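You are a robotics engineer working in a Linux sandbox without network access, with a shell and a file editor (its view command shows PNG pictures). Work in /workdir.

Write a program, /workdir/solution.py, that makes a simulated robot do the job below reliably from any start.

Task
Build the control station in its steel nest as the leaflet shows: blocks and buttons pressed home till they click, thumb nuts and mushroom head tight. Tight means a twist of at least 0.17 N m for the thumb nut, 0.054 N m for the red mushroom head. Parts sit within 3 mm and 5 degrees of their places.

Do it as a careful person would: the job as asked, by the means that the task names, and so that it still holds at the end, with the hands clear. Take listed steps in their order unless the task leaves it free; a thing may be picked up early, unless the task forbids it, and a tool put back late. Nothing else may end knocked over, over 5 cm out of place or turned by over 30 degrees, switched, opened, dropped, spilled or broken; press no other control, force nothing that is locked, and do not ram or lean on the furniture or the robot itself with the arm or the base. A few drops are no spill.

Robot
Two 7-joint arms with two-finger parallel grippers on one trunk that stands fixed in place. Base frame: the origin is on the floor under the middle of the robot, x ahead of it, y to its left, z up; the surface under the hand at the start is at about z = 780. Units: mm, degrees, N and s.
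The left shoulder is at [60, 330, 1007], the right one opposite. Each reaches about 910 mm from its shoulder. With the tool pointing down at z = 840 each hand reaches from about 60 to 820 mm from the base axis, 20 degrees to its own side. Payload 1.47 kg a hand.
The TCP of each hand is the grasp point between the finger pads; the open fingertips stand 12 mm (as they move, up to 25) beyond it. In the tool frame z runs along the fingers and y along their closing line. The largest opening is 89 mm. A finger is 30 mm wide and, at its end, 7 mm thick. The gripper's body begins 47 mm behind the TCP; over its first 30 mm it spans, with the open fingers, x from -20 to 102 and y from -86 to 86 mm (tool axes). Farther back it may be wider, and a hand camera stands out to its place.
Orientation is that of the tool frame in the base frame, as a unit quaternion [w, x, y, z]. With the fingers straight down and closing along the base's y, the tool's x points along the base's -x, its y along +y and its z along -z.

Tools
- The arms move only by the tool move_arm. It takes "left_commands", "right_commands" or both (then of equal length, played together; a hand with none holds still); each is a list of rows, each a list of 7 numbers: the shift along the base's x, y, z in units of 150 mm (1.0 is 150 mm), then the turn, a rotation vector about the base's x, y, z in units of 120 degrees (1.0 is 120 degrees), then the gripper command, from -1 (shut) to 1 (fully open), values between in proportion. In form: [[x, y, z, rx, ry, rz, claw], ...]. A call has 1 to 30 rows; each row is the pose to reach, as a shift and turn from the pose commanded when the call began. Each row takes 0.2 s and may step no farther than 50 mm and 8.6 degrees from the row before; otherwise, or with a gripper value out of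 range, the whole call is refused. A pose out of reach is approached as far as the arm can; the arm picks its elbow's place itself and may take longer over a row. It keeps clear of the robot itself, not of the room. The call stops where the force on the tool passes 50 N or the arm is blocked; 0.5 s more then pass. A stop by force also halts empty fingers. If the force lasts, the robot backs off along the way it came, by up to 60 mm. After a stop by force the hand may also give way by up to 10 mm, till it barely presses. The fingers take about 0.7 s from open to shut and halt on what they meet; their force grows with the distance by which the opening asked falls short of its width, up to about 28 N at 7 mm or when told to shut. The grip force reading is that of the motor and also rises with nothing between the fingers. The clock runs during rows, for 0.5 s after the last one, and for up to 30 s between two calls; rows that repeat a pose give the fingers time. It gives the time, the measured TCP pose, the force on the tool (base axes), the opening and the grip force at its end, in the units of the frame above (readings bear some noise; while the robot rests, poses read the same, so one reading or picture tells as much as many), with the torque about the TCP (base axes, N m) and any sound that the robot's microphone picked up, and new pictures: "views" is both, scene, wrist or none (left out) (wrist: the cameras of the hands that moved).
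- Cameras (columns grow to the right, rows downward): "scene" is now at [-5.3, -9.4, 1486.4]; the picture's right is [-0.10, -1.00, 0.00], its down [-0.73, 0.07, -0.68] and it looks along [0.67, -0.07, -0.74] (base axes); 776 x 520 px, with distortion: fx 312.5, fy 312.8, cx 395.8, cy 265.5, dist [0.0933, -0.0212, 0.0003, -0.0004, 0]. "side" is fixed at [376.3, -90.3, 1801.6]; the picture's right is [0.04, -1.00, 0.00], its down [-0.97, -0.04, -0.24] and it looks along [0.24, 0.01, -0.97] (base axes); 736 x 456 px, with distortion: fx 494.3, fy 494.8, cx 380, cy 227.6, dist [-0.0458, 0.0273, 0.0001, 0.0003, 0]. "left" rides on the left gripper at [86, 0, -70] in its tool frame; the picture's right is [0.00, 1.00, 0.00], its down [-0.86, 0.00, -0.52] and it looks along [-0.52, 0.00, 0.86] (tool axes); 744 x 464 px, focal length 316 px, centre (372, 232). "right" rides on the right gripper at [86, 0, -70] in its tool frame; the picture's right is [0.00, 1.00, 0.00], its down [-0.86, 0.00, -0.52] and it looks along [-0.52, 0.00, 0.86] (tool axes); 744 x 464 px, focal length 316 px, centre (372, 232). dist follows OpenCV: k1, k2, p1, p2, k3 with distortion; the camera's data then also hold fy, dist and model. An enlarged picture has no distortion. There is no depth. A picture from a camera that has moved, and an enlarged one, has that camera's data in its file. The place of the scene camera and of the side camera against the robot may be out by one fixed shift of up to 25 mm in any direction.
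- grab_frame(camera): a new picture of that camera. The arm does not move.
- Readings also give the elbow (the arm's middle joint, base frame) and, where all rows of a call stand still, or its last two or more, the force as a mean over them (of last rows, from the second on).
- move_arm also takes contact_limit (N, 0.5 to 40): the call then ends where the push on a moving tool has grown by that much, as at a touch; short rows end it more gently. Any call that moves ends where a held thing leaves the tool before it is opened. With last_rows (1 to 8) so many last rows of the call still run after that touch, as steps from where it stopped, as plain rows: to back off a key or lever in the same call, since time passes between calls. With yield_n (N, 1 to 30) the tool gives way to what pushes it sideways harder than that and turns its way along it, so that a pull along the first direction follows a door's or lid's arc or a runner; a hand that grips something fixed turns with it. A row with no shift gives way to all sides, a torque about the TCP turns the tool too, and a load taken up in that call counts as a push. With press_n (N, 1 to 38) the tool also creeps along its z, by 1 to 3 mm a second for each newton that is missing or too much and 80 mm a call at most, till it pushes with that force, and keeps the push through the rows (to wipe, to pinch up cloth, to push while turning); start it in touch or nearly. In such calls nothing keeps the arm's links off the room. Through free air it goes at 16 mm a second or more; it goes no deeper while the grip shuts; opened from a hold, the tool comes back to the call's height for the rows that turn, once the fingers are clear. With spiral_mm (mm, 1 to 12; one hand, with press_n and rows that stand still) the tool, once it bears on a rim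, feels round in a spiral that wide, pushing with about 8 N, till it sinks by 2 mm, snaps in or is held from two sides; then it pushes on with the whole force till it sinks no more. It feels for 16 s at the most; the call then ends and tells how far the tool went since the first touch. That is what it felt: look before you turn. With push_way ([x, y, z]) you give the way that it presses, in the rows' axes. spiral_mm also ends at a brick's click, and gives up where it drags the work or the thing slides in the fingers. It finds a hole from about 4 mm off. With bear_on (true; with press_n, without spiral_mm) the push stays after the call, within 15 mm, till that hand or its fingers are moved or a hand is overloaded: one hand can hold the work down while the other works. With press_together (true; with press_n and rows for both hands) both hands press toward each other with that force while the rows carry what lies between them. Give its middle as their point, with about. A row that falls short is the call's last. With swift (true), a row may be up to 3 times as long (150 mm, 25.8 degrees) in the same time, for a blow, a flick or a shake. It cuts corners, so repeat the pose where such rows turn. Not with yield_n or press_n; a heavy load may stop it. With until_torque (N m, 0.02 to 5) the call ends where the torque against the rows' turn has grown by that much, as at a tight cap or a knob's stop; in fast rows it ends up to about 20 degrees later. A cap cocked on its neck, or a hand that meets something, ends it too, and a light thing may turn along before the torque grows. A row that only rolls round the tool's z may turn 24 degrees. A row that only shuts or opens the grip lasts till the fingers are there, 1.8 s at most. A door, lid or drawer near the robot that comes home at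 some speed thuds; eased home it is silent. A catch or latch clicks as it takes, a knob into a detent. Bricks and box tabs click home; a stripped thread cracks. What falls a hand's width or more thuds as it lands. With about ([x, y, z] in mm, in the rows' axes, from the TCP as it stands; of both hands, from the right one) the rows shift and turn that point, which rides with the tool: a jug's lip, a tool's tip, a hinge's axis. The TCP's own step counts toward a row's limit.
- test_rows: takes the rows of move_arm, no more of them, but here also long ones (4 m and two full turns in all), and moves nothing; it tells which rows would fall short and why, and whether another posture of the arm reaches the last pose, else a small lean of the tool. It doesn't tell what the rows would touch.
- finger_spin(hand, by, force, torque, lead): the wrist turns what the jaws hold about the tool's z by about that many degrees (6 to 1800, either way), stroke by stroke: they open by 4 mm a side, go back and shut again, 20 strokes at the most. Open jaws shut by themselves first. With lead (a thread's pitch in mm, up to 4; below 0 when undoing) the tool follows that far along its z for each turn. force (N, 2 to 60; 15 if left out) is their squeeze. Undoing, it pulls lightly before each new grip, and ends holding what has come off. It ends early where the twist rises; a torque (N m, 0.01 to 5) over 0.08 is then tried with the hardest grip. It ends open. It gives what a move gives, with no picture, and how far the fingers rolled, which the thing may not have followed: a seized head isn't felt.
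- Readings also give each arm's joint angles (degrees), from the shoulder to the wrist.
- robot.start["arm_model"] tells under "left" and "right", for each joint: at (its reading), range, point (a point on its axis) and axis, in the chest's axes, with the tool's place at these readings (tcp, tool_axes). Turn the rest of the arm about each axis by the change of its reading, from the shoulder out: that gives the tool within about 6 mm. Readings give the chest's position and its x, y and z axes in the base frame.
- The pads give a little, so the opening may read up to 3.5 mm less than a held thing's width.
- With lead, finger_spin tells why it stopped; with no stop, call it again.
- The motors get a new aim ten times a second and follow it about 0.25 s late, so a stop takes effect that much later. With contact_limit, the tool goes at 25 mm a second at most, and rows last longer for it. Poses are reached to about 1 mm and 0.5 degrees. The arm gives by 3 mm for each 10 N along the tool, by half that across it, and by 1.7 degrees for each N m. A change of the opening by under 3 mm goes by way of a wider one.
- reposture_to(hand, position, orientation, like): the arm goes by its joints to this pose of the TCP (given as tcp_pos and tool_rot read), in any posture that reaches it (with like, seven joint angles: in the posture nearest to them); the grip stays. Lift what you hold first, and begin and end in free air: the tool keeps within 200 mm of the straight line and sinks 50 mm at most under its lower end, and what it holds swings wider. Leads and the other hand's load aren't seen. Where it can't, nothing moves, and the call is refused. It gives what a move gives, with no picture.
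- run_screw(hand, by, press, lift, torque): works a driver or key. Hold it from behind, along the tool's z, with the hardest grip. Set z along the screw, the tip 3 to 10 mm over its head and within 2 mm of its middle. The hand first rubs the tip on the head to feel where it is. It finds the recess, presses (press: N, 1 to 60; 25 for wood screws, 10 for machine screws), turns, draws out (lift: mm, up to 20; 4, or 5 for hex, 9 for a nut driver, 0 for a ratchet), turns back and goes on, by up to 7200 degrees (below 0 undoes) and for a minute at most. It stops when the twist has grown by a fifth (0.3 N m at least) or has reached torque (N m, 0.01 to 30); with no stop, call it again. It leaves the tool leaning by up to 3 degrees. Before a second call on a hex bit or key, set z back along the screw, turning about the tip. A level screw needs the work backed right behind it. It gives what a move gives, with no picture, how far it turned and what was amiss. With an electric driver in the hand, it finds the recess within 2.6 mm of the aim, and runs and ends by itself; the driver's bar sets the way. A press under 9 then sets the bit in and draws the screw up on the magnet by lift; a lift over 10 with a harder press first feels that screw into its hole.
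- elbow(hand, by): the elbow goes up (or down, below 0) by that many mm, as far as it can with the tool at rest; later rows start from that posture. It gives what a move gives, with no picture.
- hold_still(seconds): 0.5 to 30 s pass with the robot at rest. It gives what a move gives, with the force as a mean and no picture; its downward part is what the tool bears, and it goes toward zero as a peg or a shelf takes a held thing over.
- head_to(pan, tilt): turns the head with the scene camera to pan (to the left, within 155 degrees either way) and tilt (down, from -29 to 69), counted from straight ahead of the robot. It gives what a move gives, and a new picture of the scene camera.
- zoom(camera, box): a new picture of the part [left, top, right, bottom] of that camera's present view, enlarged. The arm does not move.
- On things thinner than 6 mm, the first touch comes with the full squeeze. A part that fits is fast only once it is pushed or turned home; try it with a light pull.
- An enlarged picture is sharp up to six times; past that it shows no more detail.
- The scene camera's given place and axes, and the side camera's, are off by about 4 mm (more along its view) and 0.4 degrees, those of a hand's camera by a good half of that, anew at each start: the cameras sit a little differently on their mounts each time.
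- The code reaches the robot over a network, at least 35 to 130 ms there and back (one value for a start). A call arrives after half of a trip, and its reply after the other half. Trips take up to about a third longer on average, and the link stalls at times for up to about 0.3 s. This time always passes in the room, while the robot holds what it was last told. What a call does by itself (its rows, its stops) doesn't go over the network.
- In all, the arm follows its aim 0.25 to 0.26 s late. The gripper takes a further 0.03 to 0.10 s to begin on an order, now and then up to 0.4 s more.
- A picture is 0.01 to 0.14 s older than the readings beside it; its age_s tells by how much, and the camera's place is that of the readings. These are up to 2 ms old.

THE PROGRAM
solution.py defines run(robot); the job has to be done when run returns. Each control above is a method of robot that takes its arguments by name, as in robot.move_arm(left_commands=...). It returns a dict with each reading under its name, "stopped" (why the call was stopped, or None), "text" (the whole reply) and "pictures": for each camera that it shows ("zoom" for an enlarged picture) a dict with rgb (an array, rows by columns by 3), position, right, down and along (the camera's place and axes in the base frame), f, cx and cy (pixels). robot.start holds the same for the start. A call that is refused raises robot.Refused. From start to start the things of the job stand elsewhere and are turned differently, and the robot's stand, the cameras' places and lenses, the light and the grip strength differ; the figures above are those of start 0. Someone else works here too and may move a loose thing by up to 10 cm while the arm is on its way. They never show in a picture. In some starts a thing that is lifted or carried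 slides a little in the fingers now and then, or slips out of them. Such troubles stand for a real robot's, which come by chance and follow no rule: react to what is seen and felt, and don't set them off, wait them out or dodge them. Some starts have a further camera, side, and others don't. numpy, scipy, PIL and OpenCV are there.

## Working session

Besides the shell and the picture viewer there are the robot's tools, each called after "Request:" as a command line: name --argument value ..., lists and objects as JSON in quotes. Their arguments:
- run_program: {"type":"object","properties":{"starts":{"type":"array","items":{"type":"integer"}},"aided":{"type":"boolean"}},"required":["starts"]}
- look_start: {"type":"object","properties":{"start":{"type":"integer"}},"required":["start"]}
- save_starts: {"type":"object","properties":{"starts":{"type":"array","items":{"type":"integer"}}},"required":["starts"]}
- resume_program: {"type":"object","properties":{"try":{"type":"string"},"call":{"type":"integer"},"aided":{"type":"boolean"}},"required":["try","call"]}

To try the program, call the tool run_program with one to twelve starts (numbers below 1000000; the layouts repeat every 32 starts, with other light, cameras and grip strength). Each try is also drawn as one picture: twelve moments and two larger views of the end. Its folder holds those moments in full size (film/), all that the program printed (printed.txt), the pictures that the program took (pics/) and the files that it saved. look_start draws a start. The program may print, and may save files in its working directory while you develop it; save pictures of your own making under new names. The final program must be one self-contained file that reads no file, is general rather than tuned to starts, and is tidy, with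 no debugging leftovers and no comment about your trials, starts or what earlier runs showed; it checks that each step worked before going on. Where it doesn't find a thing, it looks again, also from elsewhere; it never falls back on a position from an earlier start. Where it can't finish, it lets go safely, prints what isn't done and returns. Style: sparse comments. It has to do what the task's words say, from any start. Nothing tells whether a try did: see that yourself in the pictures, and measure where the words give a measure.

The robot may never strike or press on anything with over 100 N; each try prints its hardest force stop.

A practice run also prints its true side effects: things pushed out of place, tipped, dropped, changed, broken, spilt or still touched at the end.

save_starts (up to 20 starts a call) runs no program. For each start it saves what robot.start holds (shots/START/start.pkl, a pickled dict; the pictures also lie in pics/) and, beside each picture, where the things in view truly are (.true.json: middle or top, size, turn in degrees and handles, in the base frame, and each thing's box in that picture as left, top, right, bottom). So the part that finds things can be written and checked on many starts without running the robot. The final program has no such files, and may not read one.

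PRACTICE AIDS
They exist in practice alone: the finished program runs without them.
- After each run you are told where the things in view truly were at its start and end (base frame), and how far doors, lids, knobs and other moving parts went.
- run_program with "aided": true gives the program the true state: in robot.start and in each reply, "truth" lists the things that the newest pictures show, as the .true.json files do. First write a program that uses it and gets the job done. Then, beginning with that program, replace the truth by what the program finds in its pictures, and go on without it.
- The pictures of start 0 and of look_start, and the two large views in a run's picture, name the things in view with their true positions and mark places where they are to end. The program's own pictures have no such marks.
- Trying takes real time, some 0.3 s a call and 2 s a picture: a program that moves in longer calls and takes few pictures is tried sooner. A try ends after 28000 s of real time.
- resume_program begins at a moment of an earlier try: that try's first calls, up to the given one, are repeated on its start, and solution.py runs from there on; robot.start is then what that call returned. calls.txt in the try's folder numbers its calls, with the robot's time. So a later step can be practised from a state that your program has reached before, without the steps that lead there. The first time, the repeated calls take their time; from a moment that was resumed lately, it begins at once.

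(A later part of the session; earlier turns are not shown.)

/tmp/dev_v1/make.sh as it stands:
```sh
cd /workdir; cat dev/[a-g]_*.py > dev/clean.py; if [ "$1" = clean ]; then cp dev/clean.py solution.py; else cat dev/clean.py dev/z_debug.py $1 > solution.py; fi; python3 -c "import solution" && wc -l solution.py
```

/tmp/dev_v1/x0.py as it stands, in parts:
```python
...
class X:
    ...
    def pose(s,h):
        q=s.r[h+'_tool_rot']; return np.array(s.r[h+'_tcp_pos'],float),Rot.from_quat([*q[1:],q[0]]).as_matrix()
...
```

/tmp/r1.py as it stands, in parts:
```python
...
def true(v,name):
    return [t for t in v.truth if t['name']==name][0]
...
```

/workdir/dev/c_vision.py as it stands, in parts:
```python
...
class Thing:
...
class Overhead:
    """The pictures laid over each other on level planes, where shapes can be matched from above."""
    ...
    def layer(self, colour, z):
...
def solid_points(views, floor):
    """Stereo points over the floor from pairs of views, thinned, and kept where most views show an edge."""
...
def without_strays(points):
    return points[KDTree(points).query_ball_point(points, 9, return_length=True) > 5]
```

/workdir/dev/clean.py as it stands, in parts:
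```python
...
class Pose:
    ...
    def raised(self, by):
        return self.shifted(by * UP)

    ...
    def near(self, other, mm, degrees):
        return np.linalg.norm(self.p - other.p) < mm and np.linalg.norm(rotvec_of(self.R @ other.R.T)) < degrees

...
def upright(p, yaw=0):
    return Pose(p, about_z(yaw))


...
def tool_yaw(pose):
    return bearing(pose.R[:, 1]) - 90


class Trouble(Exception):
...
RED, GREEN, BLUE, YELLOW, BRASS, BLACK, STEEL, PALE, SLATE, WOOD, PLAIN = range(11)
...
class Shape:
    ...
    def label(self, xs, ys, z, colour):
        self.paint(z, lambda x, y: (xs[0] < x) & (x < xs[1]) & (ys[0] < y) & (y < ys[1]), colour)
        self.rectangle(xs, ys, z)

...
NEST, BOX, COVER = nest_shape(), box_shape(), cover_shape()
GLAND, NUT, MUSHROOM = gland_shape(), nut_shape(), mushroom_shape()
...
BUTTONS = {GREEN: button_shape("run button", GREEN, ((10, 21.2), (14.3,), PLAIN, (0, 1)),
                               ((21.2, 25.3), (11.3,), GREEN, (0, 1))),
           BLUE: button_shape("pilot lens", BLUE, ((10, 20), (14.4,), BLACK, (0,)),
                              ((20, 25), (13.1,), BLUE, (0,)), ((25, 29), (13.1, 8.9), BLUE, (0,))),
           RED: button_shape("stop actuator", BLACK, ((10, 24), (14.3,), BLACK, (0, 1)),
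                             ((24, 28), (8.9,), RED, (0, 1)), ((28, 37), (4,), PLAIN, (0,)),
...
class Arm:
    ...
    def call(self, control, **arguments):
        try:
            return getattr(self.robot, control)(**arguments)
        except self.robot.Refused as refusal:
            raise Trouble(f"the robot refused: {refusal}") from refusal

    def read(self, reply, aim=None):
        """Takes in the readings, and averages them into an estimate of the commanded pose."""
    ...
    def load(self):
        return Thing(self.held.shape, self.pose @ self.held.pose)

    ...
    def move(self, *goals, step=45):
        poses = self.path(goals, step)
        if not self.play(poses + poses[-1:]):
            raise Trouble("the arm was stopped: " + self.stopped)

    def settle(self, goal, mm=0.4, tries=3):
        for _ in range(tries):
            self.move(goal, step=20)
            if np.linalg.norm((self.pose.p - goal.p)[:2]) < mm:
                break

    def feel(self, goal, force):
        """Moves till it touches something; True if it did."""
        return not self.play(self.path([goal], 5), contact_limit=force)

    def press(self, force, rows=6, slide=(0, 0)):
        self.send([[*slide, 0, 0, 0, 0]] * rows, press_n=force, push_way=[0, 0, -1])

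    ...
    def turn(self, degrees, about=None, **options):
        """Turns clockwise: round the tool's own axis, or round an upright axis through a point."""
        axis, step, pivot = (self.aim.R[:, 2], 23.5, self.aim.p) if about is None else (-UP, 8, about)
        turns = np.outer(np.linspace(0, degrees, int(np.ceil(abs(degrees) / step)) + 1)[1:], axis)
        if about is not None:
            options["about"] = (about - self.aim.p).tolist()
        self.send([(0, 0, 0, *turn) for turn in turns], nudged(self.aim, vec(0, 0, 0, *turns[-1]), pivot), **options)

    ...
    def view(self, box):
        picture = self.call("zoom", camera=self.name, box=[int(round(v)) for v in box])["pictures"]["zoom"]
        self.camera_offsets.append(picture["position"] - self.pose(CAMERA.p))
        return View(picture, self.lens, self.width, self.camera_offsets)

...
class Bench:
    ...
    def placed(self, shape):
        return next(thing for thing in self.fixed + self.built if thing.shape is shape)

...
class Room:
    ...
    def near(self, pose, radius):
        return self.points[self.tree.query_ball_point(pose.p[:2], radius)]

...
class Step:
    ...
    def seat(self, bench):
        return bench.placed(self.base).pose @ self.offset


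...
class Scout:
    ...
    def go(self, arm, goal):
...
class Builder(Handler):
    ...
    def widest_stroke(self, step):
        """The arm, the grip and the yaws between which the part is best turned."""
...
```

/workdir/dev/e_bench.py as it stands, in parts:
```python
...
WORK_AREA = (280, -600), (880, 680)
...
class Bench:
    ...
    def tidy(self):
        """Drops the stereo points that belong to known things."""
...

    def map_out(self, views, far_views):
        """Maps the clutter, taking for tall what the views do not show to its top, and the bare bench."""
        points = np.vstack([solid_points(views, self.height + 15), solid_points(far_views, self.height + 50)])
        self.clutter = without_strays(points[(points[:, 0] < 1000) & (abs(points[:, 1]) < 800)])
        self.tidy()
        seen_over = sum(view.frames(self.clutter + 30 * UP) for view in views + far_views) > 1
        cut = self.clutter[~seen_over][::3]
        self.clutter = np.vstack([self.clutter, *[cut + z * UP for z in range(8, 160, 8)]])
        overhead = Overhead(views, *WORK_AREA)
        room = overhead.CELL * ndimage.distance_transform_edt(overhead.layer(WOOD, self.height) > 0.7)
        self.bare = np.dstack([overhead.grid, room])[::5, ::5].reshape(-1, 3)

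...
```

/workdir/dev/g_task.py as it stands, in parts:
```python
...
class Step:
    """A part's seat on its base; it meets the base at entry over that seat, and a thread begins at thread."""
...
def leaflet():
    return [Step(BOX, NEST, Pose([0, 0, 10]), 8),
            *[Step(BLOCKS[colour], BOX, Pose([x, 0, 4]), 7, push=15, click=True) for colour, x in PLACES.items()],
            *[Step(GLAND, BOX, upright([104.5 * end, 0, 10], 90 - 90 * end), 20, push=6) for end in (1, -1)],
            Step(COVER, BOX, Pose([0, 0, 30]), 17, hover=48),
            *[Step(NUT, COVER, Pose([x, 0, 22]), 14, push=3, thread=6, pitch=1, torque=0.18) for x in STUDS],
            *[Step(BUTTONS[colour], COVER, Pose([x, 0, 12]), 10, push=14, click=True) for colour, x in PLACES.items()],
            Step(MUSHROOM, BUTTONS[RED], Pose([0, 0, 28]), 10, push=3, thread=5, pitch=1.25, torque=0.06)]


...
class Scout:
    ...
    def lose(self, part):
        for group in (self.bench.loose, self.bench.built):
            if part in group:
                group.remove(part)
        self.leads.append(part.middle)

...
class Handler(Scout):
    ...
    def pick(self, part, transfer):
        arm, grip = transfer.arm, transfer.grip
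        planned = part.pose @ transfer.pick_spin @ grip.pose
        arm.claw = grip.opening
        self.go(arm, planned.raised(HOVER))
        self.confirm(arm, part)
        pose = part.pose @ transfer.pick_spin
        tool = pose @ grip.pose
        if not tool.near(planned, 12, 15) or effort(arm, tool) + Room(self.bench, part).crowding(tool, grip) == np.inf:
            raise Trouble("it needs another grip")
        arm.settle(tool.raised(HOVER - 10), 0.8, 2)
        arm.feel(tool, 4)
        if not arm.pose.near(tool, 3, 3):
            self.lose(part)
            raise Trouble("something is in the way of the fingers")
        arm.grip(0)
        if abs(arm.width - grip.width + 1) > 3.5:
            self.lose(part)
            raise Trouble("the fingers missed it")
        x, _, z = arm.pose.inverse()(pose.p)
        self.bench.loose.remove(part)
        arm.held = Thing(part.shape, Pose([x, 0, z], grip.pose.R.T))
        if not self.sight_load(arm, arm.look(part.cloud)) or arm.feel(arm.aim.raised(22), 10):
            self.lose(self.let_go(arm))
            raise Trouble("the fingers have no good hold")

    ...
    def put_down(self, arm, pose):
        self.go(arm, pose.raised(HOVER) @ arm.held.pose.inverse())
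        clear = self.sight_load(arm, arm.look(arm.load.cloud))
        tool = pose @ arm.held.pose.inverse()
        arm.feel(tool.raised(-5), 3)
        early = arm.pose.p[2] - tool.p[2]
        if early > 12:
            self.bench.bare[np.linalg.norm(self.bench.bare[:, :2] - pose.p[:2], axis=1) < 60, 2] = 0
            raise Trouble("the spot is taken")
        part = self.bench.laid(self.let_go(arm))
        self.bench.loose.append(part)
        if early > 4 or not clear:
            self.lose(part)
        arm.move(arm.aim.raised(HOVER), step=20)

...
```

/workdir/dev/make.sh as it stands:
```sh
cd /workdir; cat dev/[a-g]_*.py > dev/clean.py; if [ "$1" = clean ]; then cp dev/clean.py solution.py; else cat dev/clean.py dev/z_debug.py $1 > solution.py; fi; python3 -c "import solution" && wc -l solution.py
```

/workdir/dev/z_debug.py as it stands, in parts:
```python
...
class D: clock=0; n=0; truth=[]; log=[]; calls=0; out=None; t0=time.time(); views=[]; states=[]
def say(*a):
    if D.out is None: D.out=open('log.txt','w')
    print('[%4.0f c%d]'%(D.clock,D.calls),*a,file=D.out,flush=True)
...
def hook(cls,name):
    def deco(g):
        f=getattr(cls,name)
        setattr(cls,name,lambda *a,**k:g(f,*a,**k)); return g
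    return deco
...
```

View /tmp/m.png

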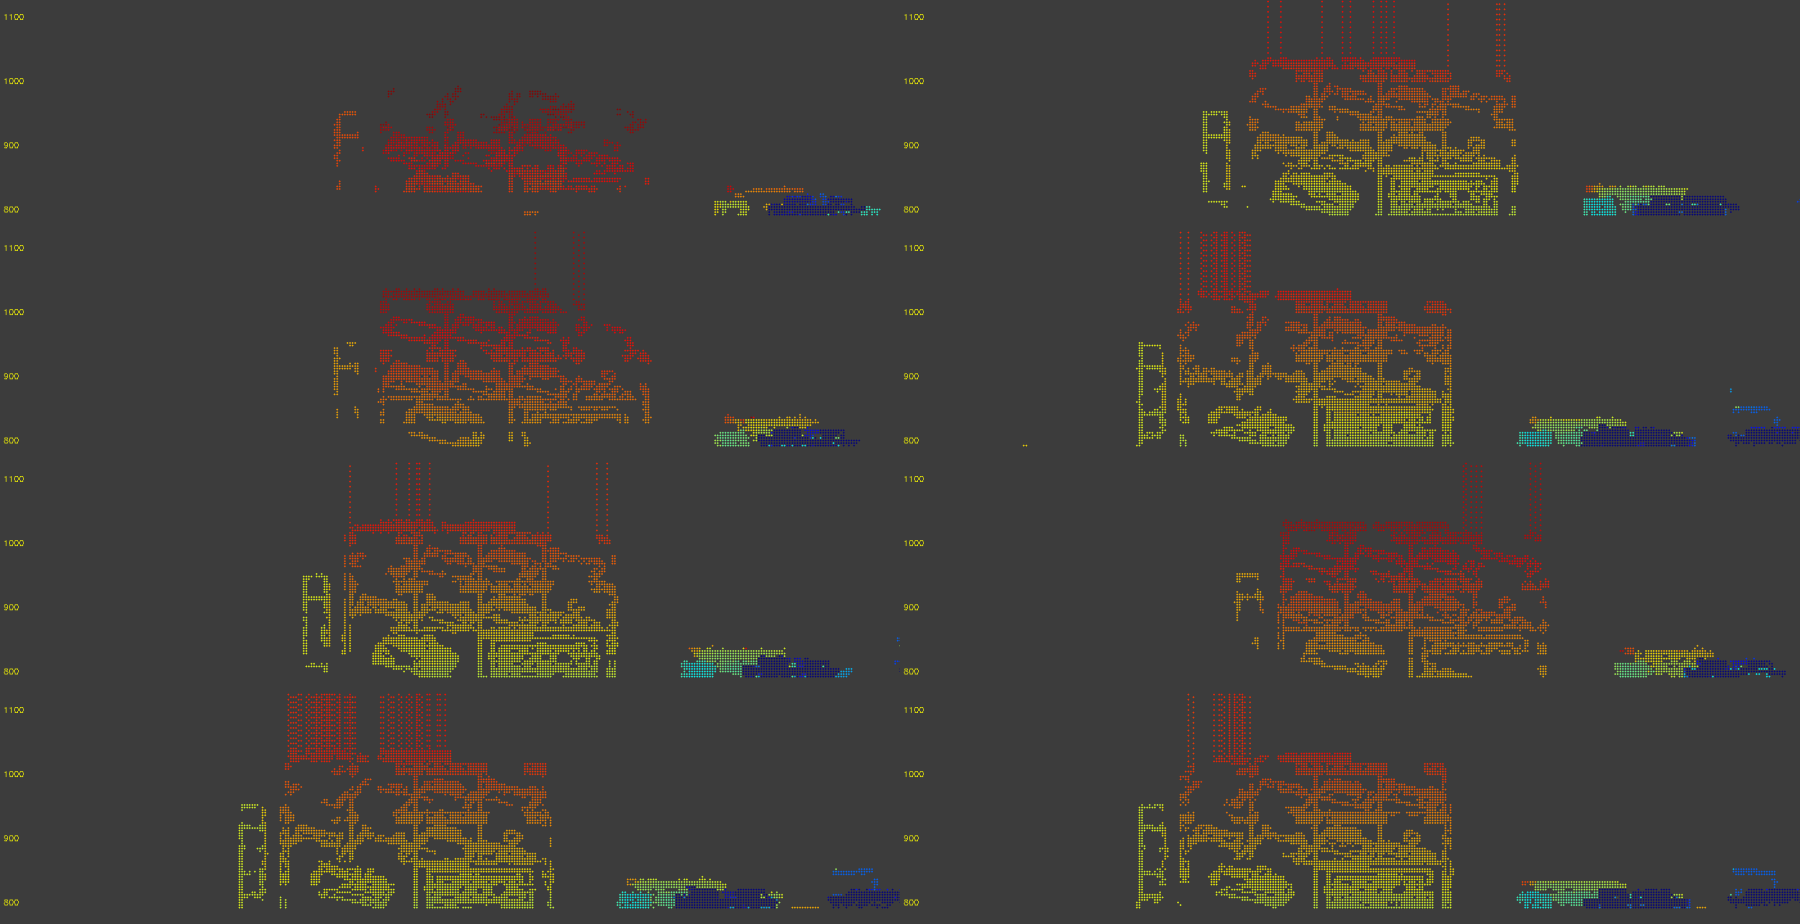

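```bash
cd /workdir; python3 - <<'EOF'
import pickle,numpy as np
from scipy.spatial import KDTree
from scipy.sparse.csgraph import connected_components
for s in (0,1,2,3,4,5,11,14):
    C=pickle.load(open('/tmp/cl_014_start%d.pkl'%s,'rb')); T=KDTree(C)
    n,L=connected_components(T.sparse_distance_matrix(T,25),directed=False)
    print(s,[(int((L==l).sum()),C[L==l].mean(0).round().astype(int).tolist(),int(C[L==l][:,2].min())) for l in range(n) if C[L==l][:,0].min()<880 and abs(C[L==l][:,1]).min()<620 and (L==l).sum()<150])
EOF
```

```text
0 [(134, [806, -416, 809], 796), (73, [840, -498, 805], 796), (93, [881, -474, 833], 824)]
1 [(142, [715, -535, 813], 796), (1, [800, 180, 808], 808), (13, [853, -541, 799], 796)]
2 [(15, [757, -579, 807], 800), (69, [853, 188, 914], 840), (8, [856, 166, 849], 840), (43, [899, -418, 836], 832)]
3 [(77, [613, -611, 845], 812), (28, [672, -572, 882], 880), (94, [790, -476, 812], 796), (14, [791, 281, 803], 796), (4, [830, 526, 796], 796), (4, [848, -514, 798], 796), (31, [853, -456, 800], 796), (8, [764, -582, 854], 852)]
4 [(19, [851, -548, 798], 796)]
5 [(23, [509, -612, 817], 804), (15, [757, -576, 810], 804), (78, [853, 179, 926], 884), (12, [854, 166, 849], 840)]
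11 [(69, [613, -609, 848], 824), (100, [790, -476, 810], 796), (12, [794, 281, 803], 796), (16, [852, -530, 796], 796), (24, [854, -456, 798], 796), (2, [766, -580, 854], 852), (13, [856, -261, 837], 832)]
14 [(12, [666, -576, 853], 852), (13, [734, -572, 812], 808), (98, [791, -476, 812], 796), (2, [802, 286, 802], 800), (31, [852, -448, 798], 796), (7, [852, -526, 796], 796), (10, [852, -265, 833], 832), (6, [861, -313, 834], 832)]
```

```bash
cd /workdir; python3 - <<'EOF'
p='dev/e_bench.py'; s=open(p).read()
s=s[:s.index("    def map_out(")]+'''    def heaps(self):
        cells = ((self.clutter[:, :2] + 1000) // 10).astype(int).clip(0, 199)
        taken = np.zeros((200, 200), bool)
        taken[tuple(cells.T)] = True
        labels = ndimage.label(taken, np.ones((3, 3)))[0][tuple(cells.T)]
        return sorted((self.clutter[labels == label] for label in np.unique(labels)), key=len)

    def map_out(self, views, far_views):
        """Maps the clutter, without the specks that seem to float, and the bare bench."""
        points = np.vstack([solid_points(views, self.height + 15), solid_points(far_views, self.height + 50)])
        self.clutter = without_strays(points[(points[:, 0] < 1000) & (abs(points[:, 1]) < 800)])
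        self.tidy()
        solid = [heap for heap in self.heaps() if len(heap) > 30 or heap[:, 2].min() < self.height + 90]
        self.clutter = np.vstack([self.clutter[:0], *solid])
        overhead = Overhead(views, *WORK_AREA)
        room = overhead.CELL * ndimage.distance_transform_edt(overhead.layer(WOOD, self.height) > 0.7)
        self.bare = np.dstack([overhead.grid, room])[::5, ::5].reshape(-1, 3)

    def lumps(self):
        """The middles of the heaps of clutter that could be a small part."""
        return [heap.mean(0) for heap in self.heaps() if len(heap) > 12 and np.ptp(heap, axis=0).max() < 60
                and heap[:, 2].max() < self.height + 55 and heap[:, 0].min() < 820]
'''
open(p,'w').write(s)
p='dev/g_task.py'; s=open(p).read()
s=s.replace('''        arm.feel(tool, 4)
        if not arm.pose.near(tool, 3, 3):
            self.lose(part)
            raise Trouble("something is in the way of the fingers")
''','''        if arm.feel(tool, 4) and not arm.pose.near(tool, 3, 3):
            self.lose(part)
            raise Trouble("something is in the way of the fingers")
        if not arm.pose.near(tool, 1.5, 2):
            arm.feel(tool, 4)
''')
s=s.replace('''        if early > 12:
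            self.bench.bare''','''        if early > 12 and not arm.tried[arm.held]:
            arm.tried[arm.held] += 1
            self.bench.bare''')
s=s.replace("Step(MUSHROOM, BUTTONS[RED], Pose([0, 0, 28]), 10, push=3, thread=5,","Step(MUSHROOM, BUTTONS[RED], Pose([0, 0, 28]), 11, push=3, thread=7.5,")
open(p,'w').write(s)
EOF
ls shots; python3 - <<'EOF'
import json,glob
for d in sorted(glob.glob('/workdir/shots/*'),key=lambda d:int(d.split('/')[-1])):
    for f in glob.glob(d+'/pics/*scene*.true.json')+glob.glob(d+'/pics/*right*.true.json')+glob.glob(d+'/pics/*left*.true.json'):
        T=json.load(open(f)); T=T if isinstance(T,list) else T.get('things',T)
        n=[t for t in T if t['name']=='steel nest']
        if n: print(d.split('/')[-1],n[0]['centre'],n[0]['yaw']); break
EOF
```

```text
0
1
10
11
12
13
14
15
2
3
4
5
6
7
8
9
0 [690.0, -20.0, 789.0] -91.0
1 [572.0, 29.0, 789.0] -88.0
2 [483.0, 15.0, 789.0] -174.0
3 [575.0, 133.0, 789.0] -94.0
4 [443.0, 27.0, 789.0] -81.0
5 [650.0, -30.0, 789.0] -89.0
6 [563.0, 130.0, 789.0] -90.0
7 [500.0, 174.0, 789.0] -137.0
8 [555.0, 143.0, 789.0] -16.0
9 [471.0, 204.0, 789.0] 176.0
10 [583.0, 184.0, 789.0] -177.0
11 [434.0, 127.0, 789.0] 66.0
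12 [458.0, 70.0, 789.0] -2.0
13 [505.0, -10.0, 789.0] -16.0
14 [563.0, 130.0, 789.0] -90.0
15 [563.0, 80.0, 789.0] -90.0
```

```bash
cd /workdir; cat > dev/x2.py <<'EOF'

NESTS={0:(690,-20),1:(572,29),2:(483,15),3:(575,133),4:(443,27),5:(650,-30),7:(500,174),8:(555,143),9:(471,204),10:(583,184),11:(434,127),12:(458,70)}
def tr(arm):
    arm.view([100,0,644,339])
    say('      T',*['%s %s %s y%s t%s |'%(t['name'][-8:],np.round(t['centre'][:2],1),t['foot_top_z'],t['yaw'],t.get('tilt')) for t in D.truth if t['name'] in ('red mushroom head','stop actuator')])
@hook(Arm,'read')
def _(f,arm,reply,aim=None):
    f(arm,reply,aim); arm.text=reply['text']; arm.pops=getattr(arm,'pops',0)+('pop' in reply['text']); arm.gf=reply[arm.name+'_grip_force']
class Done(Exception): pass
def st(arm,seat,tag): say('  X',tag,(arm.pose.p-seat.p).round(1),'F',arm.force,'T',arm.torque,'w',arm.width,'gf',arm.gf,'j',arm.twist)
def reclick(arm,seat,p0):
    if arm.pops>p0:
        c=arm.clicks; arm.grip(0); arm.press(14,rows=8); st(arm,seat,'reclick %d'%(arm.clicks-c)); arm.press(1)
@hook(Builder,'feel_in')
def _(f,b,arm,step,seat):
    if step.shape is not MUSHROOM: return f(b,arm,step,seat)
    n=b.bench.placed(NEST).pose.p; S=min(NESTS,key=lambda k:np.hypot(*(n[:2]-NESTS[k])))
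    V='C' if S in (0,3,7,10) else 'B' if S in (1,4,8,11) else 'A'
    ref=Pose(arm.pose.p-arm.load.pose.p+seat.p); h=lambda:arm.pose.p[2]-ref.p[2]
    say('VARIANT',S,V); tr(arm); p0=arm.pops; top=arm.aim; h0=h()
    at=lambda z:top.raised(z-h0)
    if V=='C':
        for z in np.arange(10.5,5.9,-0.5):
            arm.move(at(z),step=2); st(arm,ref,'down %.1f'%z)
            if arm.force[2]>3: break
    elif V=='B':
        arm.move(at(9),step=2); st(arm,ref,'low'); arm.held=None; arm.grip(44); st(arm,ref,'open')
    else:
        arm.move(at(9.5),step=2); st(arm,ref,'low'); arm.held=None; arm.grip(38.5); st(arm,ref,'light'); tr(arm); arm.press(2.5); st(arm,ref,'pressed')
    tr(arm); arm.held=None; reclick(arm,ref,p0); arm.grip(50); tr(arm)
    step.part=Thing(MUSHROOM,seat.raised(7.5)); b.bench.built.append(step.part)
    arm.move(arm.aim.raised(50),step=20)
    arm,grip,start,end=b.widest_stroke(step); place=seat.p; about=None if grip.pose.tilt>179 else place
    arm.claw=grip.opening; b.go(arm,upright(place,start).raised(37)@grip.pose)
    ref=upright(place,start)@grip.pose
    if S in (3,4,5,7,8,9) and about is None:
        arm.settle(upright(place,(start+end)/2).raised(7.5)@grip.pose); 
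        for k in range(4):
            p0=arm.pops; r=arm.call('finger_spin',hand=arm.name,by=900,force=10,torque=0.07,lead=1.25); arm.read(r); arm.claw=arm.width; st(arm,ref,'spin'); say(r['text'][:20],[l for l in r['text'].split('\n') if not l.startswith(('left','right','chest','head','clock'))]); tr(arm)
            if arm.pops>p0: reclick(arm,ref,p0); arm.grip(50)
            elif 'twist' in r['text'] or 'torque' in arm.stopped: break
        hgt=arm.pose.p[2]-ref.p[2]
    else:
        turned=0; low=0
        for k in range(14):
            hgt=7.5-turned/360*1.25; p0=arm.pops
            arm.settle(upright(place,start).raised(max(hgt-0.5,-1))@grip.pose,0.5,2); arm.grip(37); st(arm,ref,'gripped')
            for i in range(4):
                arm.turn((start-end)/4,about); st(arm,ref,'turn')
                if arm.torque[2]>0.1: low+=1; break
            stroke=(start-tool_yaw(arm.pose)+10)%360-10; turned+=stroke
            reclick(arm,ref,p0); arm.grip(grip.opening); tr(arm); arm.turn(-max(stroke,1),about); say('turned',turned)
            if low: break
    arm.claw=grip.opening; arm.settle(upright(place,start).raised(max(hgt,0))@grip.pose,0.5,2)
    arm.grip(37); st(arm,ref,'light ramp')
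    for k in range(14): arm.turn(2.5,about); st(arm,ref,'ramp')
    arm.grip(50); tr(arm); arm.grip(0); st(arm,ref,'hard ramp')
    for k in range(24):
        arm.turn(2.5,about); st(arm,ref,'ramp')
        if 'heard' in arm.text: break
    arm.grip(50); tr(arm); arm.move(arm.aim.raised(50),step=20)
    raise Done()
EOF
sh dev/make.sh dev/x2.py
```

```text
1940 solution.py
```

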